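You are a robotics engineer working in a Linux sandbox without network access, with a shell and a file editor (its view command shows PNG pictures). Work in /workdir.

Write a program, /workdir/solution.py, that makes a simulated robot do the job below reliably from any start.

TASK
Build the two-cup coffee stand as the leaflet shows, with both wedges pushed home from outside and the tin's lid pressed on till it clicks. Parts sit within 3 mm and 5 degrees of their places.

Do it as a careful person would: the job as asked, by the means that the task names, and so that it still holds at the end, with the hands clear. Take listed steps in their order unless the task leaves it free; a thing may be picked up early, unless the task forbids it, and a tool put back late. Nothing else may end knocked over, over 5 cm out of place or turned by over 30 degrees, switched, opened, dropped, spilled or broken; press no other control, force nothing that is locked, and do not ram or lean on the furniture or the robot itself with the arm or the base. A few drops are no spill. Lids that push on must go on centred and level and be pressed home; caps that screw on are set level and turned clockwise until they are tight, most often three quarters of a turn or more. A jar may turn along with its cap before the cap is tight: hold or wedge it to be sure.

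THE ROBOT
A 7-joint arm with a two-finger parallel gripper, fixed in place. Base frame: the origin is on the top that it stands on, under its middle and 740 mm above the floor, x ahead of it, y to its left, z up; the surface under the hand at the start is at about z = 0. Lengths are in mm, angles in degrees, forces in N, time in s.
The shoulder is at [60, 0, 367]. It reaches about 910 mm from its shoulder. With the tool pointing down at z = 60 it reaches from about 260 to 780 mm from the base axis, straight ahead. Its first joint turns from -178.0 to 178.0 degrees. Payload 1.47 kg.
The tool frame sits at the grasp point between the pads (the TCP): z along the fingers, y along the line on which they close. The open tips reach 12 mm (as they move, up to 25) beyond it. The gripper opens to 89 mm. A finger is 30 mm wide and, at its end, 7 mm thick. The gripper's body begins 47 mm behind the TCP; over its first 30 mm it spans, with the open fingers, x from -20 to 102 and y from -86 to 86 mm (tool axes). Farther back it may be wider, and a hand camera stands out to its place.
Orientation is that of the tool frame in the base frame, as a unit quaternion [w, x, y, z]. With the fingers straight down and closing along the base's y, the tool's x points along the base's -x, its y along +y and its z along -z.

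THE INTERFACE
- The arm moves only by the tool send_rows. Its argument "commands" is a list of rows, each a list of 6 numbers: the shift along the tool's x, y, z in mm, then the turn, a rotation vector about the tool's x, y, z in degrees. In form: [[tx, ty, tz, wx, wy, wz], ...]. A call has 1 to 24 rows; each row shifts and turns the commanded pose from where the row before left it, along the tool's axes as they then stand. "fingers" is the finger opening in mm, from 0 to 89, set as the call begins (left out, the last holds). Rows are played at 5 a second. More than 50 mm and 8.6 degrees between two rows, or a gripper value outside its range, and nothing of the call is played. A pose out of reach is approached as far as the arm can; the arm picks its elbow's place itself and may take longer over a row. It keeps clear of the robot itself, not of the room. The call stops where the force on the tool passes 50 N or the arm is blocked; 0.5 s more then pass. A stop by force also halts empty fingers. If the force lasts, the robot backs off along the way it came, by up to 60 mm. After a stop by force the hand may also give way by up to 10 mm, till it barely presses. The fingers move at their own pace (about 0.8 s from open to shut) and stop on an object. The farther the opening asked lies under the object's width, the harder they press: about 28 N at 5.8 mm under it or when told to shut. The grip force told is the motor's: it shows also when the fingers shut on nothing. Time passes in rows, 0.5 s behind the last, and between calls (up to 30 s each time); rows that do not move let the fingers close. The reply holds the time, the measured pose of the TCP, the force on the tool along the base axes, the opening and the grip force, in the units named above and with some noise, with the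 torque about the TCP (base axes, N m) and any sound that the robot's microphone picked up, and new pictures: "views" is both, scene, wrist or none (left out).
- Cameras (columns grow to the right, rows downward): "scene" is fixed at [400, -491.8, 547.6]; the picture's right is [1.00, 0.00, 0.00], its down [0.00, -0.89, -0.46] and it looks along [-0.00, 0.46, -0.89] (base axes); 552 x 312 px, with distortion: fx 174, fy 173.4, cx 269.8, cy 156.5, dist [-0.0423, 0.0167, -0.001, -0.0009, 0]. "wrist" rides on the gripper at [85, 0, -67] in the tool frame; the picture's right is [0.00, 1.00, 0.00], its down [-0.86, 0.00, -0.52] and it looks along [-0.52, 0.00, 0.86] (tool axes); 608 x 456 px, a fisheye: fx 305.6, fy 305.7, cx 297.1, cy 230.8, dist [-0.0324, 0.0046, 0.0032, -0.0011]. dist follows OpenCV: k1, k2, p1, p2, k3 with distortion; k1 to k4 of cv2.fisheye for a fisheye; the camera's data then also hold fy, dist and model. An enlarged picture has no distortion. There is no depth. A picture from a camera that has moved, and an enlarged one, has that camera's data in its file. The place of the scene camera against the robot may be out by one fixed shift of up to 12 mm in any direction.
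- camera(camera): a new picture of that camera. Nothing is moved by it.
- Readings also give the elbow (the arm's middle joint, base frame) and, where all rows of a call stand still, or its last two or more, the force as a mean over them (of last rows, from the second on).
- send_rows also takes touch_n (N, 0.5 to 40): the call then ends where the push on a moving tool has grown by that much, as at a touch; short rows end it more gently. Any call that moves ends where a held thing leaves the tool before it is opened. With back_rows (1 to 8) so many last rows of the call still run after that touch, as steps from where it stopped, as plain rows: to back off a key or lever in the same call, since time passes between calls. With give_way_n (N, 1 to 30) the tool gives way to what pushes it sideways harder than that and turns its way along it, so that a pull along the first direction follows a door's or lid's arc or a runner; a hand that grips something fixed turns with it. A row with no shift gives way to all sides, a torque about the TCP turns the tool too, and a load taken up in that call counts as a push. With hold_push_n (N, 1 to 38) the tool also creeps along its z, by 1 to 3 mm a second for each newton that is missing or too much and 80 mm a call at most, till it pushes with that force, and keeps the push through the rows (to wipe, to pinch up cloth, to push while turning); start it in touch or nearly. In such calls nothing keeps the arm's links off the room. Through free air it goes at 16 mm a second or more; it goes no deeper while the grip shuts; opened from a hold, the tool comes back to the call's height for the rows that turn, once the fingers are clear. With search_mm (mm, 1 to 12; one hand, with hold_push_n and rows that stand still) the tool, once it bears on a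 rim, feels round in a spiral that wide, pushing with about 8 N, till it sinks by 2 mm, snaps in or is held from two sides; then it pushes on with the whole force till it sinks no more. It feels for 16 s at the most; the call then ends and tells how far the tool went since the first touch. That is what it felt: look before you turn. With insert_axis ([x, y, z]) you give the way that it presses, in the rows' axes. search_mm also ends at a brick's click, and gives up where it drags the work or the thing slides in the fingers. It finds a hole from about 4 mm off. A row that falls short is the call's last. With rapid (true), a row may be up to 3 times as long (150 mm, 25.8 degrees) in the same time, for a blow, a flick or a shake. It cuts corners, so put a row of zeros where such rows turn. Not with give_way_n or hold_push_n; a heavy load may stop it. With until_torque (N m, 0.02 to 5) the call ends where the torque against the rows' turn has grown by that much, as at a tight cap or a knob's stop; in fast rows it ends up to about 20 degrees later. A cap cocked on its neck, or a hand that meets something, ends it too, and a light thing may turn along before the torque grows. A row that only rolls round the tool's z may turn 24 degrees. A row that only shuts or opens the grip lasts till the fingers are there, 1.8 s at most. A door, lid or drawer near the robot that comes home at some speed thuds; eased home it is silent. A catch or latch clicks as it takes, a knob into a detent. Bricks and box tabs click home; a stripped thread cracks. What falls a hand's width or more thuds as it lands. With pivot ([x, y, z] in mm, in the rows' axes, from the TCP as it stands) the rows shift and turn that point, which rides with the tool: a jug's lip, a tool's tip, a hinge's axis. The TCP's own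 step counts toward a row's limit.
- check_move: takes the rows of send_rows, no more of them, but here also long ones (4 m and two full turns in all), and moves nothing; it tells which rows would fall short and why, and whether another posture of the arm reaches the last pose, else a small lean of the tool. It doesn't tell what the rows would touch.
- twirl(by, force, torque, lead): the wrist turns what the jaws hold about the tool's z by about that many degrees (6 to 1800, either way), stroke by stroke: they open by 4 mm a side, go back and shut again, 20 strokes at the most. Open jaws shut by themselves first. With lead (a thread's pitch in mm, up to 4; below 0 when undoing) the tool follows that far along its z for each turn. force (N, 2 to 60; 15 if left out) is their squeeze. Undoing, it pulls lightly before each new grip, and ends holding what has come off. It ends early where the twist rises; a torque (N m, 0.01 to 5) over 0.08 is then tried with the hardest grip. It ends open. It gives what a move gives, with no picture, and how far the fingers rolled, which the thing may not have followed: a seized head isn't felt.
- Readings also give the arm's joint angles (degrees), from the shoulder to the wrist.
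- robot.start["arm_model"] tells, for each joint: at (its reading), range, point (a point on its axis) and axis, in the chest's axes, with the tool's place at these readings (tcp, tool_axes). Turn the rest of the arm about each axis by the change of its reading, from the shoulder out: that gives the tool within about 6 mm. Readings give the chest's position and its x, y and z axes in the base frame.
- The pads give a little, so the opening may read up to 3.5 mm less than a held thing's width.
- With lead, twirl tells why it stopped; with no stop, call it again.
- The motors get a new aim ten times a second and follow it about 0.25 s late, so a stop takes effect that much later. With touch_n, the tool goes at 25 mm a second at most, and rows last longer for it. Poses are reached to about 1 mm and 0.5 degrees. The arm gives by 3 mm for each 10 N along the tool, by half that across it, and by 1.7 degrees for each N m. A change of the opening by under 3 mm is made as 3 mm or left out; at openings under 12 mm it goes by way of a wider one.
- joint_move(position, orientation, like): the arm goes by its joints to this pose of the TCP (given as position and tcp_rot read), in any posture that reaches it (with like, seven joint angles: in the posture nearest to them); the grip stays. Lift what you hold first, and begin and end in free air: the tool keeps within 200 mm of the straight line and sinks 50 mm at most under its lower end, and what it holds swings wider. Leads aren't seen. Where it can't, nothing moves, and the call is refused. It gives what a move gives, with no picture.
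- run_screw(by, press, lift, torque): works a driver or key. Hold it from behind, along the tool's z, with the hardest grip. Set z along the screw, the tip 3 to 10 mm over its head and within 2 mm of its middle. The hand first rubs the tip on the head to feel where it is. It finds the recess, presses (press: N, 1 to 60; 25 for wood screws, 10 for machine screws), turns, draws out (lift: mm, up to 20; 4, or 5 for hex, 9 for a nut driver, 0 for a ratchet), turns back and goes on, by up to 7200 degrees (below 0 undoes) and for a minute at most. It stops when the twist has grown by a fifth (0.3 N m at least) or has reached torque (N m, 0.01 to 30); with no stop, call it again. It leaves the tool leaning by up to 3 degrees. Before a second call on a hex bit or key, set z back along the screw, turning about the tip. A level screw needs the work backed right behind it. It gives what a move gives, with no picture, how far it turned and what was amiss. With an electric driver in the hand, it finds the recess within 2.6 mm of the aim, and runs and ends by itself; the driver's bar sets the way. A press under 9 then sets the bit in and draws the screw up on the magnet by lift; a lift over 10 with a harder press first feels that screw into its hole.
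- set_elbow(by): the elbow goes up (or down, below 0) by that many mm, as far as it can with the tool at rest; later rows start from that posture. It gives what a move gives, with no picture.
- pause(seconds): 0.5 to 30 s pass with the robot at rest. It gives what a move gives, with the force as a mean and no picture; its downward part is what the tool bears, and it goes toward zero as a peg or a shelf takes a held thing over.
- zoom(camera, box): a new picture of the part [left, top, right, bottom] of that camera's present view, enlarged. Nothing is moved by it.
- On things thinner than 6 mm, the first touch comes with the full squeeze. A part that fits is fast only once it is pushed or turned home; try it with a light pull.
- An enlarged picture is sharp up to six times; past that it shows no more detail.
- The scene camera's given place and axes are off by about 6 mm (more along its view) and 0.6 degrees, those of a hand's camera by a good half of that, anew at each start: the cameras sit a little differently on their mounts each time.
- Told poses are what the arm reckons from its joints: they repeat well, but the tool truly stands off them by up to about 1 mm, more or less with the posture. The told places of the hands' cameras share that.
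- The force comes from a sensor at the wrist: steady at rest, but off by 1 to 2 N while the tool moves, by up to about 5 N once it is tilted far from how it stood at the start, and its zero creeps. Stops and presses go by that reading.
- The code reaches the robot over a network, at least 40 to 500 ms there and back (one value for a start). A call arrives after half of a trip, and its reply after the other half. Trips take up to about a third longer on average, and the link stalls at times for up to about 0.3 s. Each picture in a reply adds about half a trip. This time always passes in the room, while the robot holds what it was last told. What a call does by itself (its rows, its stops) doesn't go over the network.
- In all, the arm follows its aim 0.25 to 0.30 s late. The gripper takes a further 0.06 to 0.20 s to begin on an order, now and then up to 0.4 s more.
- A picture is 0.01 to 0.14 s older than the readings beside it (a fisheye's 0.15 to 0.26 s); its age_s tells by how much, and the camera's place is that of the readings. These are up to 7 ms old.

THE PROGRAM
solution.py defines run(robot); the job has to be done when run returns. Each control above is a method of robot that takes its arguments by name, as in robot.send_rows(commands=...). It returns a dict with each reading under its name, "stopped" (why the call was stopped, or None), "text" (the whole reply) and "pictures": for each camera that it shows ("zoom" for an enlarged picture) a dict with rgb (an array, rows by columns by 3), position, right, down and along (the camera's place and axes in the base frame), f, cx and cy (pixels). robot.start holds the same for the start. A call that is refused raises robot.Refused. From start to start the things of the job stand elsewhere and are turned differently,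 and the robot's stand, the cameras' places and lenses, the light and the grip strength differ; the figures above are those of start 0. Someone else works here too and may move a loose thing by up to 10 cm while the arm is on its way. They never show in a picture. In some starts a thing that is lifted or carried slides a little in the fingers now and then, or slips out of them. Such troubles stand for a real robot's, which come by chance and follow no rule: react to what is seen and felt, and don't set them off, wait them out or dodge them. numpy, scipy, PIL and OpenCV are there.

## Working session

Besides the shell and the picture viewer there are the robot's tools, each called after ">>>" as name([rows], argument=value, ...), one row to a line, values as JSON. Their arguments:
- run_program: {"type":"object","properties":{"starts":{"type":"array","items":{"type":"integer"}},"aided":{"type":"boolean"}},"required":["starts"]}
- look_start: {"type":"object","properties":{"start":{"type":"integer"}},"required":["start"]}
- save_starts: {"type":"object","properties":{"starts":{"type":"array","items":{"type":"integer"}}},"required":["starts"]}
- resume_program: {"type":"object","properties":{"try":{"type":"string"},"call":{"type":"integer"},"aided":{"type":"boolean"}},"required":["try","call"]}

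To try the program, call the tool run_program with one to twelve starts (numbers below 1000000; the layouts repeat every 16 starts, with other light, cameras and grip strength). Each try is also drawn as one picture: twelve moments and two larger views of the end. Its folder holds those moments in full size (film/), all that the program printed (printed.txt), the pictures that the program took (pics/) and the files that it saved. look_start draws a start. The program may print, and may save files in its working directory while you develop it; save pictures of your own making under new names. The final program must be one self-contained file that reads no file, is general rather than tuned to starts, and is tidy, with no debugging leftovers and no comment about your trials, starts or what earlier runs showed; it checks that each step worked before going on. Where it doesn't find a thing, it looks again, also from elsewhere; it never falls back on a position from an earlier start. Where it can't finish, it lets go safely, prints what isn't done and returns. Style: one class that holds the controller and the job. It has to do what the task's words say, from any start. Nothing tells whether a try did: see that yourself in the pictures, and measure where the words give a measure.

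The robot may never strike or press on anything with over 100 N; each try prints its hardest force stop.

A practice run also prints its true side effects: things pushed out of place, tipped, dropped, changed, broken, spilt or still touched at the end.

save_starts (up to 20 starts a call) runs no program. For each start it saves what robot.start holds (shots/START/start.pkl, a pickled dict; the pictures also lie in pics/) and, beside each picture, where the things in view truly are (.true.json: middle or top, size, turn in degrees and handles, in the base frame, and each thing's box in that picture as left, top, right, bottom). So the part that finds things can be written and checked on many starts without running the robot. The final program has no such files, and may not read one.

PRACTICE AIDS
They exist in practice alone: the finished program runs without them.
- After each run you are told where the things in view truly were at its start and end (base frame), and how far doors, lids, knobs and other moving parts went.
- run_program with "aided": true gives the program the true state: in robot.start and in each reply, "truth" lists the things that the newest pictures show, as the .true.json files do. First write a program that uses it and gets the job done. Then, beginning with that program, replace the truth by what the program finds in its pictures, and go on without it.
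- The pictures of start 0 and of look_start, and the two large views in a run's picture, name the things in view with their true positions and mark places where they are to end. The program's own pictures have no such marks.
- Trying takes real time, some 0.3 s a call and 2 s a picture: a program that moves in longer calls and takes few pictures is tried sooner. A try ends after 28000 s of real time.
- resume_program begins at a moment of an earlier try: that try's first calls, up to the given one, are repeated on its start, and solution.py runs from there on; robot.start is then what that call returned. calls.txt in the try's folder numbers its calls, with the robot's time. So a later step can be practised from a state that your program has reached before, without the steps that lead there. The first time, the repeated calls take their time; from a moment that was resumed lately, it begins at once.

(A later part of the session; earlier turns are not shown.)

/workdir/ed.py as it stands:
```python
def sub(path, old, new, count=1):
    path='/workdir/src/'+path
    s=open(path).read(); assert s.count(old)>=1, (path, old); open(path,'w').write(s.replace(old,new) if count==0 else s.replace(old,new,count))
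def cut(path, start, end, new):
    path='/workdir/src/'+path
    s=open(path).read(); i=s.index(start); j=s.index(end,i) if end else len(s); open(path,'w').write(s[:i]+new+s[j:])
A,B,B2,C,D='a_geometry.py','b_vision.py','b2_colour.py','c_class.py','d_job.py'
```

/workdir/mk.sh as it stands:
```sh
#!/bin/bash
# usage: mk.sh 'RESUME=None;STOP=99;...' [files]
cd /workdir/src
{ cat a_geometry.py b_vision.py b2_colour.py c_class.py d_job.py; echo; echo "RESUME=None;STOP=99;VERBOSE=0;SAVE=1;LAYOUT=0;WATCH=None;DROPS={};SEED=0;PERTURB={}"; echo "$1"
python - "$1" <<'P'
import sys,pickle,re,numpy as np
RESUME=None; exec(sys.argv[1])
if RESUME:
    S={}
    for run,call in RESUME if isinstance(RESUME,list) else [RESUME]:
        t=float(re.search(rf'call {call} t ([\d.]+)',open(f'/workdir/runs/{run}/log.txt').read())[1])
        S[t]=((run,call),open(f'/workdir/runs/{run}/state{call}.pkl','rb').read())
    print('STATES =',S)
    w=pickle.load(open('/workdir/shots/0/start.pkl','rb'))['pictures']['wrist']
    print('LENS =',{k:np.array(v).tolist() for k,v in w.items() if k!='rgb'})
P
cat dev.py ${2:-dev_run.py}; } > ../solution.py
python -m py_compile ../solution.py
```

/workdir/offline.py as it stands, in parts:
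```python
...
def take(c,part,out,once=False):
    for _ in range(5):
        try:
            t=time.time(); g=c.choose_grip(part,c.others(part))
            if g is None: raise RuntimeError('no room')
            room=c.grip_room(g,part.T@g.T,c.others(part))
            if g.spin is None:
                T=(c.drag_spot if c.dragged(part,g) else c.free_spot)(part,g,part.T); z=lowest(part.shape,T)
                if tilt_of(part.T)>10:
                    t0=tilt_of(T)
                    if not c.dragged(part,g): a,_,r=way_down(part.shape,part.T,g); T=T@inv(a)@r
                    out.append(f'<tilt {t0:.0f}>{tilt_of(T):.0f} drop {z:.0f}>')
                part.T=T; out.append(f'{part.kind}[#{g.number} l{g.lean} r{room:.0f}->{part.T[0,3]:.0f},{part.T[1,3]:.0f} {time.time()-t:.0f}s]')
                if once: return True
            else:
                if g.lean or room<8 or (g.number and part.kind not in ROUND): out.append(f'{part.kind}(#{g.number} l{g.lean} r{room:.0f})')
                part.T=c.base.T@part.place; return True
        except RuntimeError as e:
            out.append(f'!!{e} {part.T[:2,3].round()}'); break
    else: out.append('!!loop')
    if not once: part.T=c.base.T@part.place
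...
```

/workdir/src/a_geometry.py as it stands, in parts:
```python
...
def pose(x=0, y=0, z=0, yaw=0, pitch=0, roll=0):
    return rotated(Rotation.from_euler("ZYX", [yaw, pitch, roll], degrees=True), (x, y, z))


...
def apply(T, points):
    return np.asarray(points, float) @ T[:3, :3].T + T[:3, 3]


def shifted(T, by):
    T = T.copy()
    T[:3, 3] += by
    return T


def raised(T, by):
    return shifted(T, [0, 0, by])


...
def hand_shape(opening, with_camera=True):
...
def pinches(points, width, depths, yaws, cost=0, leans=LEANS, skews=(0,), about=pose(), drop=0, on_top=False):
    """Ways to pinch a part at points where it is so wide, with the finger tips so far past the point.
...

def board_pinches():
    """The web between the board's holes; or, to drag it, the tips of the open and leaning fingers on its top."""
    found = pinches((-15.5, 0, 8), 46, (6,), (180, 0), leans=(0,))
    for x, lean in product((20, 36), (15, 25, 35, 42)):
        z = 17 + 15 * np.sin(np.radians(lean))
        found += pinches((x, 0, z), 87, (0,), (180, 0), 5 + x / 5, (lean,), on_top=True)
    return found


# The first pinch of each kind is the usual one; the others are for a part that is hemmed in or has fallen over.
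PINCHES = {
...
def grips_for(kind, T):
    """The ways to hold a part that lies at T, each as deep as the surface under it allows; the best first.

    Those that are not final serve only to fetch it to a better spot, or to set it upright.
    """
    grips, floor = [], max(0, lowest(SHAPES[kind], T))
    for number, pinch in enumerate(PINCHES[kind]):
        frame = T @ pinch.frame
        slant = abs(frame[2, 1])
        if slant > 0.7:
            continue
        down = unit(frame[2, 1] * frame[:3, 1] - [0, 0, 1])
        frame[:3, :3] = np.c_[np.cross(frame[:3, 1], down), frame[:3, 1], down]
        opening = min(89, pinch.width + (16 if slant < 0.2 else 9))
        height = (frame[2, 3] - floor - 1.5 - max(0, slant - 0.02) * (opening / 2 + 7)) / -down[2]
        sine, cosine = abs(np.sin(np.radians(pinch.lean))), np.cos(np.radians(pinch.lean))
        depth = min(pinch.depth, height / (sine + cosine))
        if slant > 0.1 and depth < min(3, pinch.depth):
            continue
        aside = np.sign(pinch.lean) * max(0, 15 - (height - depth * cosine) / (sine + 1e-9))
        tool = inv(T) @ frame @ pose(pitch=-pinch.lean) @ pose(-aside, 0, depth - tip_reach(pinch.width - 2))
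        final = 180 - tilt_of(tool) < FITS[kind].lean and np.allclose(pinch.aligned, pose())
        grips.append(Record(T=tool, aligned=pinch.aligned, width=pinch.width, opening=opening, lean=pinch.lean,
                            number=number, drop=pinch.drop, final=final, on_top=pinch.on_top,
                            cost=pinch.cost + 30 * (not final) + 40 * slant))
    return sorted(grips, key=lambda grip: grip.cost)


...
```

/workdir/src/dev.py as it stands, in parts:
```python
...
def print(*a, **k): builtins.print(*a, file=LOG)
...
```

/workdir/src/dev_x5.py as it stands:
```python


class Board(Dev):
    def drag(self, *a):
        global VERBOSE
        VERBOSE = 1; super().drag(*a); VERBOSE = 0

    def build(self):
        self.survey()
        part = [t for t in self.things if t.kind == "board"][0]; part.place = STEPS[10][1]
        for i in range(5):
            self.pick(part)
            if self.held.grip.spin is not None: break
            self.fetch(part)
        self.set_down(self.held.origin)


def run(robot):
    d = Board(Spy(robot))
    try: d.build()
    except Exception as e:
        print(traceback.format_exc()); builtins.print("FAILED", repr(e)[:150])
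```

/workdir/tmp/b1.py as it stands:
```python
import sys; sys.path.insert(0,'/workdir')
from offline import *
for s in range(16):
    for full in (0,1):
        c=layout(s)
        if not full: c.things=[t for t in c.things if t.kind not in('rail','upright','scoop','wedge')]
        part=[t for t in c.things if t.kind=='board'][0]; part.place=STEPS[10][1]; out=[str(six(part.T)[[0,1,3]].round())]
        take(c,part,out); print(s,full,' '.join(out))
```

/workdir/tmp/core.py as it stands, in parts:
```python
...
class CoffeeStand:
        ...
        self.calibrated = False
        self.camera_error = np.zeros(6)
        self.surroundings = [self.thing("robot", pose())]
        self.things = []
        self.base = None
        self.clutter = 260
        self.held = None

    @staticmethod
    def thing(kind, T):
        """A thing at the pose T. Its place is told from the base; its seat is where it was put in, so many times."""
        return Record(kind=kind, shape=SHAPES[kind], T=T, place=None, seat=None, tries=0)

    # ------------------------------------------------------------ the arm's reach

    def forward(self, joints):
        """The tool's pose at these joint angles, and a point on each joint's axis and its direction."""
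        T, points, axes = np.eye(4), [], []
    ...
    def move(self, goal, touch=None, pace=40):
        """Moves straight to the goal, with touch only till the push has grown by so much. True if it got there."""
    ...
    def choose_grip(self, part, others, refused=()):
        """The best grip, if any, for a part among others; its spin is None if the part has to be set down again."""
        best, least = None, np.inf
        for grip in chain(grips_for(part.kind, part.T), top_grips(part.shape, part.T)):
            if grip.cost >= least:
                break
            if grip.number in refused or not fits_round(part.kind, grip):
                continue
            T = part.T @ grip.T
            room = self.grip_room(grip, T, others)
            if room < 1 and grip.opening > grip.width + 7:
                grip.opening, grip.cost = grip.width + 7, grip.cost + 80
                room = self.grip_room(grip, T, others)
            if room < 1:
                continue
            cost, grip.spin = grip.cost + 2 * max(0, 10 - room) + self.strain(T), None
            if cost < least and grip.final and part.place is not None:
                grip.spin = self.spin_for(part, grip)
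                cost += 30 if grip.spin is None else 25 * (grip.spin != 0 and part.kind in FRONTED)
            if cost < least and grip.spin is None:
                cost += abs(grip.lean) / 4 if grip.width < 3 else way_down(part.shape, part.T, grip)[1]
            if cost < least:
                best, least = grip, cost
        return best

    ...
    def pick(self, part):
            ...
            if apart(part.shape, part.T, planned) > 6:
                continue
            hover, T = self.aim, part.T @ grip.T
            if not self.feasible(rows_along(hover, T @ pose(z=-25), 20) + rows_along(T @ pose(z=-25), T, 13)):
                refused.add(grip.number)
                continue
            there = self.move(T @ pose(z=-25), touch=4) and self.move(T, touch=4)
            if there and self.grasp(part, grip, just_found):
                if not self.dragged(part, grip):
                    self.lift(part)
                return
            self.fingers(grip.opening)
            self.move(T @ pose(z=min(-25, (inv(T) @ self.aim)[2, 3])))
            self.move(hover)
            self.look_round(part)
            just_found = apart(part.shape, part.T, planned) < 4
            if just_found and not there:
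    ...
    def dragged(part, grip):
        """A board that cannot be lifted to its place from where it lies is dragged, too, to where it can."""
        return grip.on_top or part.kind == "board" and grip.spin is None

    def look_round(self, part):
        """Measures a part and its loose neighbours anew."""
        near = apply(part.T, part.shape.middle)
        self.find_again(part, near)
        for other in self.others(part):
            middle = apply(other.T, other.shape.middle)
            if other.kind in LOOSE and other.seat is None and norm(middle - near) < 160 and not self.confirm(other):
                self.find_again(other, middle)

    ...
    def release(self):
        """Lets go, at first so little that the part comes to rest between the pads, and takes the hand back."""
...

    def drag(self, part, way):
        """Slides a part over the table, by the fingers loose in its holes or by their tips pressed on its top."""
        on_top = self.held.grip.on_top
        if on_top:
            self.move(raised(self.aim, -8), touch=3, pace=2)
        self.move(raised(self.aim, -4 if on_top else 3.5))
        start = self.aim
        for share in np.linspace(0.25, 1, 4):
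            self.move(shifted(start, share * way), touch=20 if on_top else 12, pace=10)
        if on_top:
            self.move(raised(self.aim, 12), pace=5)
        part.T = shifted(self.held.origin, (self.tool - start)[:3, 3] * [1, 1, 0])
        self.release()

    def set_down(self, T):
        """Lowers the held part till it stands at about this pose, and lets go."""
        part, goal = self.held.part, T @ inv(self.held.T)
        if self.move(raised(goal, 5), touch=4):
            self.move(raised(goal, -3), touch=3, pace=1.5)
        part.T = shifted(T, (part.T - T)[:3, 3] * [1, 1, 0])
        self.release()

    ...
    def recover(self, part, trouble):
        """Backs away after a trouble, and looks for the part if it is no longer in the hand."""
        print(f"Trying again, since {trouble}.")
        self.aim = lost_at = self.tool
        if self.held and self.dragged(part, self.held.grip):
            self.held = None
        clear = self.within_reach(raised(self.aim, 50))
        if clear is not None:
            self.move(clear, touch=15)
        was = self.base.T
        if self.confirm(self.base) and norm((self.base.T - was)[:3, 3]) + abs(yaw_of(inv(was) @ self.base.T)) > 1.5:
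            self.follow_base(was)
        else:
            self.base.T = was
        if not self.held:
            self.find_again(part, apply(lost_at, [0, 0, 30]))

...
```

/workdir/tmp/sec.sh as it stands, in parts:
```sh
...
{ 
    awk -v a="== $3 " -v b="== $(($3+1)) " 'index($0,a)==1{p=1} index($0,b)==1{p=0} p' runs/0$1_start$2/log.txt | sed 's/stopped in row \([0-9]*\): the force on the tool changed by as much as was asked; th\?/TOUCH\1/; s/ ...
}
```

>>> run_program(starts=[1,2,6,9], aided=true)

```text
start 1: the program ran to its end; ended at 276 s after 148 calls; force stops 0; side effects: none; picture: runs/059_start1/film.png
truly, at the start (base frame, mm): drip dish middle [321.0, -502.0, 8.0], turned -84.0 degrees; enamel cup middle [95.0, -457.0, 29.0], turned -95.0 degrees; stand upright middle [440.0, 195.0, 116.0], turned -90.0 degrees; locking wedge middle [150.0, -154.0, 12.0], turned -82.0 degrees; brass collar middle [113.0, -679.0, 11.0], turned -62.0 degrees; flannel coffee sock middle [433.0, -542.0, 72.0], turned -90.0 degrees; drip dish middle [324.0, -641.0, 8.0], turned -82.0 degrees; enamel cup middle [222.0, -508.0, 29.0], turned -97.0 degrees; stand upright middle [440.0, 130.0, 116.0], turned -90.0 degrees; locking wedge middle [196.0, -317.0, 12.0], turned 74.0 degrees; brass collar middle [225.0, -610.0, 11.0], turned -79.0 degrees; flannel coffee sock middle [433.0, -628.0, 72.0], turned -90.0 degrees; name rail middle [375.0, 95.0, 36.0], turned -90.0 degrees; stand top board middle [200.0, 83.0, 7.0], turned -81.0 degrees; painted crest middle [445.0, 55.0, 42.0], turned -90.0 degrees; wooden coffee scoop middle [448.0, -17.0, 62.0], turned -90.0 degrees
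truly, at the end (base frame, mm): drip dish middle [321.0, -502.0, 8.0], turned -84.0 degrees; enamel cup middle [95.0, -457.0, 29.0], turned -95.0 degrees; stand upright middle [440.0, 195.0, 116.0], turned -90.0 degrees; locking wedge middle [150.0, -154.0, 12.0], turned -82.0 degrees; brass collar middle [113.0, -679.0, 11.0], turned -62.0 degrees; flannel coffee sock middle [433.0, -542.0, 72.0], turned -90.0 degrees; drip dish middle [324.0, -641.0, 8.0], turned -82.0 degrees; enamel cup middle [222.0, -508.0, 29.0], turned -97.0 degrees; stand upright middle [440.0, 130.0, 116.0], turned -90.0 degrees; locking wedge middle [196.0, -317.0, 12.0], turned 74.0 degrees; brass collar middle [225.0, -610.0, 11.0], turned -79.0 degrees; flannel coffee sock middle [433.0, -628.0, 72.0], turned -90.0 degrees; name rail middle [375.0, 95.0, 36.0], turned -90.0 degrees; stand top board middle [253.0, 194.0, 7.0], turned -78.0 degrees; painted crest middle [445.0, 55.0, 42.0], turned -90.0 degrees; wooden coffee scoop middle [448.0, -17.0, 62.0], turned -90.0 degrees

start 2: the program ran to its end; ended at 247 s after 136 calls; force stops 0; side effects: none; picture: runs/059_start2/film.png
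truly, at the start (base frame, mm): drip dish middle [293.0, -504.0, 8.0], turned -81.0 degrees; enamel cup middle [82.0, -439.0, 29.0], turned -86.0 degrees; stand upright middle [440.0, 195.0, 116.0], turned -90.0 degrees; locking wedge middle [88.0, -182.0, 12.0], turned -57.0 degrees; brass collar middle [157.0, -723.0, 11.0], turned -81.0 degrees; flannel coffee sock middle [433.0, -542.0, 72.0], turned -90.0 degrees; drip dish middle [300.0, -629.0, 8.0], turned -81.0 degrees; enamel cup middle [141.0, -593.0, 29.0], turned -113.0 degrees; stand upright middle [440.0, 130.0, 116.0], turned -90.0 degrees; locking wedge middle [200.0, -306.0, 12.0], turned 86.0 degrees; brass collar middle [270.0, -722.0, 11.0], turned -87.0 degrees; flannel coffee sock middle [433.0, -628.0, 72.0], turned -90.0 degrees; name rail middle [375.0, 95.0, 36.0], turned -90.0 degrees; stand top board middle [206.0, 70.0, 7.0], turned -92.0 degrees; painted crest middle [445.0, 55.0, 42.0], turned -90.0 degrees; wooden coffee scoop middle [448.0, -17.0, 62.0], turned -90.0 degrees
truly, at the end (base frame, mm): drip dish middle [293.0, -504.0, 8.0], turned -81.0 degrees; enamel cup middle [82.0, -439.0, 29.0], turned -86.0 degrees; stand upright middle [440.0, 195.0, 116.0], turned -90.0 degrees; locking wedge middle [88.0, -182.0, 12.0], turned -57.0 degrees; brass collar middle [157.0, -723.0, 11.0], turned -81.0 degrees; flannel coffee sock middle [433.0, -542.0, 72.0], turned -90.0 degrees; drip dish middle [300.0, -629.0, 8.0], turned -81.0 degrees; enamel cup middle [141.0, -593.0, 29.0], turned -113.0 degrees; stand upright middle [440.0, 130.0, 116.0], turned -90.0 degrees; locking wedge middle [200.0, -306.0, 12.0], turned 86.0 degrees; brass collar middle [270.0, -722.0, 11.0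], turned -87.0 degrees; flannel coffee sock middle [433.0, -628.0, 72.0], turned -90.0 degrees; name rail middle [375.0, 95.0, 36.0], turned -90.0 degrees; stand top board middle [241.0, 152.0, 7.0], turned -89.0 degrees; painted crest middle [445.0, 55.0, 42.0], turned -90.0 degrees; wooden coffee scoop middle [448.0, -17.0, 62.0], turned -90.0 degrees
FAILED RuntimeError('the hand has no room to take the board')

start 6: the program ran to its end; ended at 176 s after 102 calls; force stops 0; side effects: none; picture: runs/059_start6/film.png
truly, at the start (base frame, mm): drip dish middle [288.0, -476.0, 8.0], turned -95.0 degrees; enamel cup middle [179.0, -472.0, 29.0], turned -117.0 degrees; stand upright middle [440.0, 195.0, 116.0], turned -90.0 degrees; locking wedge middle [212.0, -118.0, 12.0], turned -92.0 degrees; brass collar middle [221.0, -719.0, 11.0], turned -117.0 degrees; flannel coffee sock middle [433.0, -542.0, 72.0], turned -90.0 degrees; drip dish middle [266.0, -607.0, 8.0], turned -76.0 degrees; enamel cup middle [163.0, -602.0, 29.0], turned -73.0 degrees; stand upright middle [440.0, 130.0, 116.0], turned -90.0 degrees; locking wedge middle [136.0, -248.0, 12.0], turned 98.0 degrees; brass collar middle [311.0, -712.0, 11.0], turned -81.0 degrees; flannel coffee sock middle [433.0, -628.0, 72.0], turned -90.0 degrees; name rail middle [375.0, 95.0, 36.0], turned -90.0 degrees; stand top board middle [217.0, 67.0, 7.0], turned -84.0 degrees; painted crest middle [445.0, 55.0, 42.0], turned -90.0 degrees; wooden coffee scoop middle [448.0, -17.0, 62.0], turned -90.0 degrees
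truly, at the end (base frame, mm): drip dish middle [288.0, -476.0, 8.0], turned -95.0 degrees; enamel cup middle [179.0, -472.0, 29.0], turned -117.0 degrees; stand upright middle [440.0, 195.0, 116.0], turned -90.0 degrees; locking wedge middle [212.0, -118.0, 12.0], turned -92.0 degrees; brass collar middle [221.0, -719.0, 11.0], turned -117.0 degrees; flannel coffee sock middle [433.0, -542.0, 72.0], turned -90.0 degrees; drip dish middle [266.0, -607.0, 8.0], turned -76.0 degrees; enamel cup middle [163.0, -602.0, 29.0], turned -73.0 degrees; stand upright middle [440.0, 130.0, 116.0], turned -90.0 degrees; locking wedge middle [136.0, -248.0, 12.0], turned 98.0 degrees; brass collar middle [311.0, -712.0, 11.0], turned -81.0 degrees; flannel coffee sock middle [433.0, -628.0, 72.0], turned -90.0 degrees; name rail middle [375.0, 95.0, 36.0], turned -90.0 degrees; stand top board middle [238.0, 137.0, 7.0], turned -82.0 degrees; painted crest middle [445.0, 55.0, 42.0], turned -90.0 degrees; wooden coffee scoop middle [448.0, -17.0, 62.0], turned -90.0 degrees
FAILED RuntimeError('the hand has no room to take the board')

start 9: the program ran to its end; ended at 212 s after 121 calls; force stops 0; side effects: none; picture: runs/059_start9/film.png
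truly, at the start (base frame, mm): drip dish middle [327.0, -492.0, 8.0], turned -86.0 degrees; enamel cup middle [109.0, -482.0, 29.0], turned -58.0 degrees; stand upright middle [440.0, 195.0, 116.0], turned -90.0 degrees; locking wedge middle [197.0, -127.0, 12.0], turned -120.0 degrees; brass collar middle [214.0, -732.0, 11.0], turned -74.0 degrees; flannel coffee sock middle [433.0, -542.0, 72.0], turned -90.0 degrees; drip dish middle [302.0, -595.0, 8.0], turned -59.0 degrees; enamel cup middle [161.0, -575.0, 29.0], turned -85.0 degrees; stand upright middle [440.0, 130.0, 116.0], turned -90.0 degrees; locking wedge middle [188.0, -285.0, 12.0], turned 89.0 degrees; brass collar middle [321.0, -719.0, 11.0], turned -97.0 degrees; flannel coffee sock middle [433.0, -628.0, 72.0], turned -90.0 degrees; name rail middle [375.0, 95.0, 36.0], turned -90.0 degrees; stand top board middle [220.0, 111.0, 7.0], turned -72.0 degrees; painted crest middle [445.0, 55.0, 42.0], turned -90.0 degrees; wooden coffee scoop middle [448.0, -17.0, 62.0], turned -90.0 degrees
truly, at the end (base frame, mm): drip dish middle [327.0, -492.0, 8.0], turned -86.0 degrees; enamel cup middle [109.0, -482.0, 29.0], turned -58.0 degrees; stand upright middle [440.0, 195.0, 116.0], turned -90.0 degrees; locking wedge middle [197.0, -127.0, 12.0], turned -120.0 degrees; brass collar middle [214.0, -732.0, 11.0], turned -74.0 degrees; flannel coffee sock middle [433.0, -542.0, 72.0], turned -90.0 degrees; drip dish middle [302.0, -595.0, 8.0], turned -59.0 degrees; enamel cup middle [161.0, -575.0, 29.0], turned -85.0 degrees; stand upright middle [440.0, 130.0, 116.0], turned -90.0 degrees; locking wedge middle [188.0, -285.0, 12.0], turned 89.0 degrees; brass collar middle [321.0, -719.0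, 11.0], turned -97.0 degrees; flannel coffee sock middle [433.0, -628.0, 72.0], turned -90.0 degrees; name rail middle [375.0, 95.0, 36.0], turned -90.0 degrees; stand top board middle [241.0, 198.0, 7.0], turned -71.0 degrees; painted crest middle [445.0, 55.0, 42.0], turned -90.0 degrees; wooden coffee scoop middle [448.0, -17.0, 62.0], turned -90.0 degrees
```

```bash
cd /workdir && for s in 1 2 6 9; do echo S$s; awk '/grip board/{p=1} p' runs/059_start$s/log.txt | sed 's/ q\[[^]]*\]//; s/  */ /g; s/send_ //; s/stopped in row \([0-9]*\): the force.*/TOUCH\1/' | grep -v "fingers\|REFUSED\|File\|\^\|Trace" | cut -c1-130 | head -$((s==1?34:15)); done
```

```text
S1
 grip board #2 lean 15 yaw -171 spin None room 23.7
 v30 board ok 0.87 at [200.8 82.8 -0. 9.4 -0. 0. ] d [-0. 0.1 -0. 0. -0. 0.3] TRUE[-0.8 0.2 0. ] y0 t0/0
 v31 board ok 0.85 at [200.6 83. -0. 9.2 -0. 0. ] d [-0.2 0.1 -0. 0. -0. -0.2] TRUE[-0.6 0. 0. ] y0 t0/0
 drag spot [260. 140. -0. 9.17 -0. 0. ] 0.4
 #86 t164.5 {'touch_n': 3} p[224.3, 86.9, 29.6] F[0.0, -0.2, 0.6] w88.8/0.0 TOUCH5
 #87 t165.7 {} p[224.3, 87.0, 29.3] F[-2.2, -0.6, 14.0] w89.2/0.0 
 #88 t167.5 {'touch_n': 20} p[241.8, 101.7, 29.0] F[2.6, -0.9, 8.9] w89.7/1.5 
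 #89 t169.4 {'touch_n': 20} p[255.9, 115.8, 28.8] F[0.3, -1.0, 10.0] w89.7/1.2 
 #90 t171.2 {'touch_n': 20} p[269.4, 129.2, 28.7] F[-1.5, -1.6, 10.4] w89.7/1.1 
 #91 t173.0 {'touch_n': 20} p[282.9, 142.1, 28.8] F[-3.0, -4.9, 11.9] w89.7/1.6 
 #92 t174.7 {} p[284.5, 143.8, 37.9] F[0.5, 0.0, -0.1] w88.8/0.2 
 #95 t179.4 {} p[291.1, 144.9, 62.1] F[0.7, 0.0, -0.2] w88.8/0.0 
 #97 t182.0 {} p[304.7, 147.1, 115.5] F[0.3, 0.0, -0.2] w88.8/0.1 
 grip board #0 lean 0 yaw -171 spin 0 room 25.0
 v32 board ok 0.97 at [258.4 133.1 -0. 10. -0. 0. ] d [-3.7 -6.5 -0. 0. -0. 0.8] TRUE[-0.4 -0.1 0. ] y0 t0/0
 grip board #2 lean 15 yaw -170 spin None room 4.9
 v33 board ok 0.87 at [258.4 133.1 -0. 10.1 -0. 0. ] d [ 0. 0.1 -0. 0. -0. 0. ] TRUE[-0.4 -0.1 0. ] y0 t0/0
 v34 board ok 0.80 at [258.3 133. -0. 10. -0. 0. ] d [-0.1 -0.1 -0. 0. -0. -0. ] TRUE[-0.3 0. 0. ] y0 t0/0
 drag spot [250. 200. -0. 10.03 -0. 0. ] 1.0
 #113 t213.3 {'touch_n': 3} p[281.6, 137.1, 29.4] F[0.3, -0.1, 2.1] w88.8/0.4 TOUCH5
 #114 t214.5 {} p[281.6, 137.1, 29.1] F[-2.6, -1.3, 13.1] w89.2/0.1 
 #115 t216.2 {'touch_n': 20} p[282.5, 153.7, 28.9] F[1.3, -2.4, 10.9] w89.7/0.6 
 #116 t217.9 {'touch_n': 20} p[279.6, 170.6, 28.9] F[1.9, -2.4, 11.3] w89.7/1.3 
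 #117 t219.7 {'touch_n': 20} p[277.8, 186.1, 28.9] F[2.1, -4.4, 9.0] w89.7/1.1 
 #118 t221.3 {'touch_n': 20} p[275.9, 202.8, 28.8] F[2.9, -4.5, 11.0] w89.7/0.8 
 #119 t222.9 {} p[273.2, 204.2, 37.9] F[0.5, -0.1, -0.1] w88.8/0.0 
 #122 t227.7 {} p[279.5, 205.1, 61.8] F[0.7, -0.2, -0.3] w88.8/0.2 
 #124 t230.3 {} p[293.8, 207.5, 115.1] F[0.7, -0.1, -0.4] w88.8/0.0 
 grip board #0 lean 0 yaw -170 spin 0 room 17.3
 v35 board ok 0.92 at [252.7 194.3 -0. 11.8 -0. 0. ] d [ 1.8 -6. -0. 0. -0. 1.8] TRUE[-0.7 -0.3 0. ] y0 t0/0
 grip board #0 lean 0 yaw -168 spin 0 room 21.0
 v36 board ok 0.90 at [252.5 194. -0. 11.8 -0. 0. ] d [-0.3 -0.2 -0. 0. -0. -0. ] TRUE[-0.5 -0. 0. ] y0 t0/0
 v37 board ok 0.91 at [252.3 193.9 -0. 11.8 -0. 0. ] d [-0.2 -0.1 -0. -0. -0. -0. ] TRUE[-0.3 0.1 0. ] y0 t0/0
 #143 t268.1 {'touch_n': 3} p[237.4, 191.0, 25.7] F[0.6, -0.1, -2.3] w45.6/22.3 TOUCH6
S2
 grip board #2 lean 15 yaw 178 spin None room 20.7
 v30 board ok 0.88 at [206. 70.4 0. -1.7 -0. 0. ] d [0.8 0.3 0. 0. 0. 0.1] TRUE[-0. -0.4 -0. ] y0 t0/0
 v31 board ok 0.71 at [206. 70.1 0. -1.6 0. -0. ] d [ 0. -0.3 0. -0. 0. 0.1] TRUE[-0. -0.1 -0. ] y0 t0/0
 drag spot [240. 170. 0. -1.56 0. -0. ] 0.6
 #88 t162.2 {'touch_n': 3} p[229.5, 70.5, 29.7] F[0.0, 0.3, 0.3] w88.7/0.1 TOUCH5
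 #89 t163.3 {} p[229.5, 70.5, 29.5] F[-2.9, 0.2, 15.6] w89.3/0.6 
 #90 t166.2 {'touch_n': 20} p[240.6, 95.4, 31.1] F[-1.8, 1.9, 8.7] w84.7/5.1 TOUCH4
 #91 t168.8 {'touch_n': 20} p[247.7, 118.8, 29.7] F[-0.9, 0.5, 4.4] w89.3/0.1 TOUCH4
 #92 t171.7 {'touch_n': 20} p[257.3, 145.5, 27.8] F[1.6, 0.4, 9.7] w90.5/5.9 
 #93 t173.4 {'touch_n': 20} p[260.8, 157.9, 27.5] F[1.3, -0.7, 5.7] w89.9/2.0 TOUCH3
 #94 t174.7 {} p[260.8, 158.1, 28.2] F[0.1, -0.5, 2.5] w89.3/0.6 stopped in row 1: the held thing left the tool; the commanded pos
 #97 t179.4 {} p[266.7, 157.8, 52.3] F[0.0, 0.0, 0.5] w88.7/0.0 
 #99 t182.0 {} p[280.0, 157.5, 105.5] F[0.2, 0.1, 0.3] w88.7/0.1 
 grip board #0 lean 0 yaw 178 spin 0 room 9.1
 v32 board ok 0.54 at [231. 133.2 0. -0.5 0. 0. ] d [ -5.5 -25.5 -0. 0. -0. 1.1] TRUE[ -1. -19.2 -0. ] y0 t0/0
S6
 grip board #2 lean 15 yaw -174 spin None room 16.4
 v30 board ok 0.88 at [217.9 66.7 -0. 6.1 -0. 0. ] d [ 1. -0.1 -0. 0. -0. 0.1] TRUE[-0.9 0.3 0. ] y0 t0/0
 v31 board ok 0.75 at [217.7 66.3 -0. 6.2 -0. -0. ] d [-0.3 -0.4 0. -0. 0. 0.1] TRUE[-0.7 0.7 0. ] y0 t0/0
 drag spot [240. 210. -0. 6.17 -0. -0. ] 1.8
 #86 t151.2 {'touch_n': 3} p[240.9, 68.9, 29.5] F[0.3, 0.0, 1.1] w88.8/0.0 TOUCH5
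 #87 t152.2 {} p[240.8, 68.8, 29.2] F[-1.8, -0.7, 14.4] w89.2/0.2 
 #88 t155.5 {'touch_n': 20} p[248.5, 105.3, 30.7] F[-0.4, 0.2, 8.1] w85.6/0.0 
 #89 t157.5 {'touch_n': 20} p[254.2, 131.8, 31.2] F[0.8, 0.4, 0.7] w84.0/0.1 TOUCH4
 #90 t159.6 {'touch_n': 20} p[256.6, 159.5, 31.5] F[-1.4, 1.9, 9.5] w83.3/3.7 TOUCH4
 #91 t161.6 {'touch_n': 20} p[260.5, 181.8, 29.6] F[1.3, 0.2, 3.2] w86.5/0.1 TOUCH4
 #92 t162.9 {} p[259.0, 180.3, 38.2] F[0.1, 0.2, 0.2] w88.3/0.0 
 #95 t167.1 {} p[265.5, 180.9, 62.3] F[0.0, -0.5, 0.1] w88.3/0.0 
 #97 t169.5 {} p[280.2, 183.0, 115.2] F[0.0, -0.1, -0.2] w88.3/0.1 
 grip board #0 lean 0 yaw -174 spin 0 room 5.9
 v32 board ok 0.52 at [236.8 152.1 -0. 7.7 -0. 0. ] d [ -1.2 -25.3 -0. 0. -0. 1.5] TRUE[ 1.2 -15.1 0. ] y0 t0/0
S9
 grip board #2 lean 15 yaw -163 spin None room 14.2
 v30 board ok 0.98 at [220.4 111.9 -0. 17.4 -0. 0. ] d [ 0.7 -0.2 -0. 0. -0. 0.1] TRUE[-0.4 -0.9 0. ] y1 t0/0
 v31 board ok 0.97 at [220.5 111.5 -0. 17.4 -0. 0. ] d [-0.1 -0.3 0. 0. -0. 0.1] TRUE[-0.5 -0.5 0. ] y1 t0/0
 drag spot [240. 250. -0. 17.44 -0. 0. ] 3.1
 #86 t150.0 {'touch_n': 3} p[243.2, 118.5, 29.7] F[0.0, 0.7, 0.0] w88.8/0.1 TOUCH5
 #87 t151.0 {} p[243.2, 118.6, 29.5] F[-2.6, -0.4, 13.6] w89.2/0.1 
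 #88 t154.1 {'touch_n': 20} p[250.0, 155.4, 31.0] F[1.4, 0.7, 6.7] w85.2/0.0 
 #89 t156.9 {'touch_n': 20} p[254.1, 189.8, 30.9] F[-3.4, 1.0, 16.5] w85.2/8.4 
 #90 t159.8 {'touch_n': 20} p[259.2, 223.8, 29.2] F[1.5, 0.3, 7.1] w89.6/0.6 
 #91 t160.9 {'touch_n': 20} p[258.9, 225.6, 30.6] F[0.0, 0.7, -0.2] w88.0/0.1 stopped in row 1: the held thing left the tool; the 
 #92 t162.3 {} p[258.8, 225.7, 43.0] F[0.0, 0.8, -0.4] w88.0/0.0 
 #95 t166.8 {} p[265.0, 227.7, 67.1] F[0.1, 0.7, -0.2] w88.0/0.1 
 #97 t169.1 {} p[278.6, 231.7, 120.7] F[0.1, 0.8, -0.4] w88.0/0.1 
 grip board #0 lean 0 yaw -163 spin 0 room 5.5
 v32 board ok 0.91 at [242.6 197.9 0. 19.3 -0. -0. ] d [ -0. -21.3 0. -0. 0. 1.9] TRUE[-0.6 -0.9 -0. ] y0 t0/0
```

```bash
cd /workdir && python - <<'E'
import sys; sys.path.insert(0,'/workdir')
from ed import *
cut(A,'def board_pinches():','# The first pinch','''def board_pinches():
    """The web between the board's holes; or, to drag it, the lower corners of the leaning fingers on its top."""
    found = pinches((-15.5, 0, 8), 46, (6,), (180, 0), leans=(0,))
    for x, lean, side in product((15, 50, -50), (15, 25, 35, 42), (1, -1)):
        tips = apply(pose(x, 0, 17, pitch=side * lean), [-15 * side, 0, 0])
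        found += pinches(tips, 28, (0,), (90 + 90 * side,), abs(x) / 2, (lean,), on_top=True)
    return found


''')
sub(A,'''        opening = min(89, pinch.width + (16 if slant < 0.2 else 9))''','''        opening = min(89, pinch.width + (1.5 if pinch.on_top else 16 if slant < 0.2 else 9))''')
cut(D,'''    def drag(self, part, way):''','''    def set_down''','''    def drag(self, part, way):
        """Slides a part over the table by the finger tips pressed on its top."""
        self.move(raised(self.aim, -8), touch=3, pace=2)
        self.move(raised(self.aim, -4))
        start = self.aim
        for share in np.linspace(0.25, 1, 4):
            self.move(shifted(start, share * way), touch=20, pace=3)
        self.move(raised(self.aim, 12), pace=5)
        part.T = shifted(self.held.origin, (self.tool - start)[:3, 3] * [1, 1, 0])
        self.release()

''')
cut(D,'''    @staticmethod
    def dragged(part, grip):''','''    def look_round''','')
sub(D,'self.dragged(part, grip)','grip.on_top',0)
sub(D,'self.dragged(part, self.held.grip)','self.held.grip.on_top')
s=open('offline.py').read().replace('c.dragged(part,g)','g.on_top'); open('offline.py','w').write(s)
E
grep -n "on_top\|\"board\"" src/[a-d]*.py | grep -v dev; python tmp/b1.py | grep "^[0-9]* 0"
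```

```text
src/a_geometry.py:286:    "board": board_shape(),
src/a_geometry.py:300:FLAT = ("base", "board", "parts rack", "sock rack")
src/a_geometry.py:301:LOOSE = ("board", "lid", "tin", "cup", "cup", "dish", "dish", "collar", "collar", "wedge", "wedge")
src/a_geometry.py:305:         "wedge": (0, 8, -8, 16, -16), "board": np.arange(-10.5, 10.6, 1.5)}
src/a_geometry.py:331:    ("board", pose(-2.5, 35, 161.5)),
src/a_geometry.py:339:HOLDERS = {"cup": "dish", "lid": "tin", "wedge": "upright", "crest": "board", "collar": "board", "sock": "collar"}
src/a_geometry.py:357:    "board": (42, 30, 0, 10, 8),
src/a_geometry.py:376:def pinches(points, width, depths, yaws, cost=0, leans=LEANS, skews=(0,), about=pose(), drop=0, on_top=False):
src/a_geometry.py:384:                   aligned=pose(*point, skew) @ inv(pose(*point)), on_top=on_top,
src/a_geometry.py:394:        found += pinches(tips, 28, (0,), (90 + 90 * side,), abs(x) / 2, (lean,), on_top=True)
src/a_geometry.py:417:    "board": board_pinches(),
src/a_geometry.py:447:        opening = min(89, pinch.width + (1.5 if pinch.on_top else 16 if slant < 0.2 else 9))
src/a_geometry.py:457:                            number=number, drop=pinch.drop, final=final, on_top=pinch.on_top,
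src/a_geometry.py:470:                     final=False, on_top=True, cost=500)
src/a_geometry.py:475:    return kind == "board" or gap(hand_shape(grip.width + 3), grip.T, SHAPES[kind], grip.aligned, 1) > 0.3
src/a_geometry.py:508:    if kind == "board":
src/b2_colour.py:23:           "rail": "green", "board": "red", "wedge": "yellow", "crest": "yellow", "collar": "yellow", "sock": "cream"}
src/b2_colour.py:30:    "board": [("red", 1, border(-53, 53, -125, 125, 14)), ("red", -0.7, border(-63, 63, -135, 135, 14)),
src/c_class.py:419:        possible = not taken and lowest(part.shape, T) > -5 and (part.kind != "board" or tilt_of(T) < 90)
src/d_job.py:144:            reach = 25 if part.kind == "board" else 8
src/d_job.py:158:                if not grip.on_top:
src/d_job.py:196:        self.fingers(grip.width + 1.5 if grip.on_top else 0)
src/d_job.py:202:        self.held = Record(part=part, T=in_hand, width=0 if grip.on_top else self.width, grip=grip, origin=part.T)
src/d_job.py:259:        if grip.on_top:
src/d_job.py:299:        if part.kind in ("rail", "board"):
src/d_job.py:324:            if self.measure_held() < 0.25 and kind != "board":
src/d_job.py:440:        slack = 2 if part.kind in ("upright", "rail", "board", "lid") or part.tries > 2 else 1
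src/d_job.py:466:        if self.held and self.held.grip.on_top:
src/d_job.py:557:                if to_do[0][0] == "board":
0 0 [226.  75. -13.] board[#2 l15 r25->250,140 0s]
1 0 [200.  83.   9.] board[#2 l15 r25->260,140 0s]
2 0 [206.  70.  -2.] board[#2 l15 r25->260,130 0s]
3 0 [234. 112. -15.] board[#2 l15 r25->250,150 0s]
4 0 [241.  97.   4.] board[#2 l15 r25->270,120 0s]
5 0 [217. 198. -25.] board[#2 l15 r25->230,230 1s]
6 0 [217.  67.   6.] board[#2 l15 r25->260,140 0s]
7 0 [220.  80. -17.] board[#2 l15 r25->250,170 0s]
8 0 [255. 139. -10.]
9 0 [220. 111.  18.] board[#2 l15 r25->250,150 2s]
10 0 [250. 107.  11.] board[#2 l15 r25->250,150 0s]
11 0 [247. 101.   7.] board[#2 l15 r25->260,140 0s]
12 0 [219. 123. -18.] board[#2 l15 r25->250,170 0s]
13 0 [216. 112.  -8.] board[#2 l15 r25->260,130 0s]
14 0 [221. 117.  11.] board[#2 l15 r25->250,150 0s]
15 0 [207. 125.   2.] board[#2 l15 r25->240,160 0s]
```

```bash
cd /workdir && python - <<'E'
import sys; sys.path.insert(0,'/workdir')
from ed import *
sub(D,'''abs(grip.lean) / 4 if grip.width < 3 else''','''abs(grip.lean) / 4 if grip.on_top else''')
sub(D,''' < 0.25 and kind != "board":''',''' < 0.25:''')
from offline import *
for g in grips_for('board',pose())[:10]:
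    P=apply(g.T,hand_shape(g.opening).corners); print(g.number,g.lean,round(g.cost),P[P[:,2].argmin()],g.T[:3,2].round(2))
E
./mk.sh 'SAVE=0' dev_x5.py
```

```text
0 0 0 [-30.5  -31.     5.03] [ 0.  0. -1.]
1 0 4 [-0.5  31.    5.03] [ 0.  0. -1.]
2 15 42 [ 15.04 -14.75  17.15] [-0.26  0.   -0.97]
3 15 42 [14.96 14.75 17.15] [ 0.26  0.   -0.97]
4 25 46 [ 15.07 -14.75  17.14] [-0.42  0.   -0.91]
5 25 46 [14.93 14.75 17.14] [ 0.42  0.   -0.91]
6 35 49 [ 15.09 -14.75  17.13] [-0.57  0.   -0.82]
7 35 49 [14.91 14.75 17.13] [ 0.57  0.   -0.82]
8 42 52 [ 15.1  -14.75  17.12] [-0.67  0.   -0.74]
9 42 52 [14.9  14.75 17.12] [ 0.67  0.   -0.74]
```

>>> run_program(starts=[2,6,9], aided=true)

```text
start 2: the program ran to its end; ended at 375 s after 209 calls; force stops 1, the hardest at 54 N; side effects: none; picture: runs/060_start2/film.png
truly, at the start (base frame, mm): drip dish middle [293.0, -504.0, 8.0], turned -81.0 degrees; enamel cup middle [82.0, -439.0, 29.0], turned -86.0 degrees; stand upright middle [440.0, 195.0, 116.0], turned -90.0 degrees; locking wedge middle [88.0, -182.0, 12.0], turned -57.0 degrees; brass collar middle [157.0, -723.0, 11.0], turned -81.0 degrees; flannel coffee sock middle [433.0, -542.0, 72.0], turned -90.0 degrees; drip dish middle [300.0, -629.0, 8.0], turned -81.0 degrees; enamel cup middle [141.0, -593.0, 29.0], turned -113.0 degrees; stand upright middle [440.0, 130.0, 116.0], turned -90.0 degrees; locking wedge middle [200.0, -306.0, 12.0], turned 86.0 degrees; brass collar middle [270.0, -722.0, 11.0], turned -87.0 degrees; flannel coffee sock middle [433.0, -628.0, 72.0], turned -90.0 degrees; name rail middle [375.0, 95.0, 36.0], turned -90.0 degrees; stand top board middle [206.0, 70.0, 7.0], turned -92.0 degrees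; painted crest middle [445.0, 55.0, 42.0], turned -90.0 degrees; wooden coffee scoop middle [448.0, -17.0, 62.0], turned -90.0 degrees
truly, at the end (base frame, mm): drip dish middle [293.0, -504.0, 8.0], turned -81.0 degrees; enamel cup middle [82.0, -439.0, 29.0], turned -86.0 degrees; stand upright middle [440.0, 195.0, 116.0], turned -90.0 degrees; locking wedge middle [88.0, -182.0, 12.0], turned -57.0 degrees; brass collar middle [157.0, -723.0, 11.0], turned -81.0 degrees; flannel coffee sock middle [433.0, -542.0, 72.0], turned -90.0 degrees; drip dish middle [300.0, -629.0, 8.0], turned -81.0 degrees; enamel cup middle [141.0, -593.0, 29.0], turned -113.0 degrees; stand upright middle [440.0, 130.0, 116.0], turned -90.0 degrees; locking wedge middle [200.0, -306.0, 12.0], turned 86.0 degrees; brass collar middle [270.0, -722.0, 11.0], turned -87.0 degrees; flannel coffee sock middle [433.0, -628.0, 72.0], turned -90.0 degrees; name rail middle [375.0, 95.0, 36.0], turned -90.0 degrees; stand top board middle [252.0, 144.0, 7.0], turned -91.0 degrees; painted crest middle [445.0, 55.0, 42.0], turned -90.0 degrees; wooden coffee scoop middle [448.0, -17.0, 62.0], turned -90.0 degrees

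start 6: the program ran to its end; ended at 285 s after 174 calls; force stops 0; side effects: none; picture: runs/060_start6/film.png
truly, at the start (base frame, mm): drip dish middle [288.0, -476.0, 8.0], turned -95.0 degrees; enamel cup middle [179.0, -472.0, 29.0], turned -117.0 degrees; stand upright middle [440.0, 195.0, 116.0], turned -90.0 degrees; locking wedge middle [212.0, -118.0, 12.0], turned -92.0 degrees; brass collar middle [221.0, -719.0, 11.0], turned -117.0 degrees; flannel coffee sock middle [433.0, -542.0, 72.0], turned -90.0 degrees; drip dish middle [266.0, -607.0, 8.0], turned -76.0 degrees; enamel cup middle [163.0, -602.0, 29.0], turned -73.0 degrees; stand upright middle [440.0, 130.0, 116.0], turned -90.0 degrees; locking wedge middle [136.0, -248.0, 12.0], turned 98.0 degrees; brass collar middle [311.0, -712.0, 11.0], turned -81.0 degrees; flannel coffee sock middle [433.0, -628.0, 72.0], turned -90.0 degrees; name rail middle [375.0, 95.0, 36.0], turned -90.0 degrees; stand top board middle [217.0, 67.0, 7.0], turned -84.0 degrees; painted crest middle [445.0, 55.0, 42.0], turned -90.0 degrees; wooden coffee scoop middle [448.0, -17.0, 62.0], turned -90.0 degrees
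truly, at the end (base frame, mm): drip dish middle [288.0, -476.0, 8.0], turned -95.0 degrees; enamel cup middle [179.0, -472.0, 29.0], turned -117.0 degrees; stand upright middle [440.0, 195.0, 116.0], turned -90.0 degrees; locking wedge middle [212.0, -118.0, 12.0], turned -92.0 degrees; brass collar middle [221.0, -719.0, 11.0], turned -117.0 degrees; flannel coffee sock middle [433.0, -542.0, 72.0], turned -90.0 degrees; drip dish middle [266.0, -607.0, 8.0], turned -76.0 degrees; enamel cup middle [163.0, -602.0, 29.0], turned -73.0 degrees; stand upright middle [440.0, 130.0, 116.0], turned -90.0 degrees; locking wedge middle [136.0, -248.0, 12.0], turned 98.0 degrees; brass collar middle [311.0, -712.0, 11.0], turned -81.0 degrees; flannel coffee sock middle [433.0, -628.0, 72.0], turned -90.0 degrees; name rail middle [375.0, 95.0, 36.0], turned -90.0 degrees; stand top board middle [157.0, 158.0, 7.0], turned -78.0 degrees; painted crest middle [445.0, 55.0, 42.0], turned -90.0 degrees; wooden coffee scoop middle [448.0, -17.0, 62.0], turned -90.0 degrees
FAILED RuntimeError('there is no free spot for the board')

start 9: the program ran to its end; ended at 247 s after 137 calls; force stops 0; side effects: none; picture: runs/060_start9/film.png
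truly, at the start (base frame, mm): drip dish middle [327.0, -492.0, 8.0], turned -86.0 degrees; enamel cup middle [109.0, -482.0, 29.0], turned -58.0 degrees; stand upright middle [440.0, 195.0, 116.0], turned -90.0 degrees; locking wedge middle [197.0, -127.0, 12.0], turned -120.0 degrees; brass collar middle [214.0, -732.0, 11.0], turned -74.0 degrees; flannel coffee sock middle [433.0, -542.0, 72.0], turned -90.0 degrees; drip dish middle [302.0, -595.0, 8.0], turned -59.0 degrees; enamel cup middle [161.0, -575.0, 29.0], turned -85.0 degrees; stand upright middle [440.0, 130.0, 116.0], turned -90.0 degrees; locking wedge middle [188.0, -285.0, 12.0], turned 89.0 degrees; brass collar middle [321.0, -719.0, 11.0], turned -97.0 degrees; flannel coffee sock middle [433.0, -628.0, 72.0], turned -90.0 degrees; name rail middle [375.0, 95.0, 36.0], turned -90.0 degrees; stand top board middle [220.0, 111.0, 7.0], turned -72.0 degrees; painted crest middle [445.0, 55.0, 42.0], turned -90.0 degrees; wooden coffee scoop middle [448.0, -17.0, 62.0], turned -90.0 degrees
truly, at the end (base frame, mm): drip dish middle [327.0, -492.0, 8.0], turned -86.0 degrees; enamel cup middle [109.0, -482.0, 29.0], turned -58.0 degrees; stand upright middle [440.0, 195.0, 116.0], turned -90.0 degrees; locking wedge middle [197.0, -127.0, 12.0], turned -120.0 degrees; brass collar middle [214.0, -732.0, 11.0], turned -74.0 degrees; flannel coffee sock middle [433.0, -542.0, 72.0], turned -90.0 degrees; drip dish middle [302.0, -595.0, 8.0], turned -59.0 degrees; enamel cup middle [161.0, -575.0, 29.0], turned -85.0 degrees; stand upright middle [440.0, 130.0, 116.0], turned -90.0 degrees; locking wedge middle [188.0, -285.0, 12.0], turned 89.0 degrees; brass collar middle [321.0, -719.0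, 11.0], turned -97.0 degrees; flannel coffee sock middle [433.0, -628.0, 72.0], turned -90.0 degrees; name rail middle [375.0, 95.0, 36.0], turned -90.0 degrees; stand top board middle [253.0, 200.0, 7.0], turned -66.0 degrees; painted crest middle [445.0, 55.0, 42.0], turned -90.0 degrees; wooden coffee scoop middle [448.0, -17.0, 62.0], turned -90.0 degrees
```

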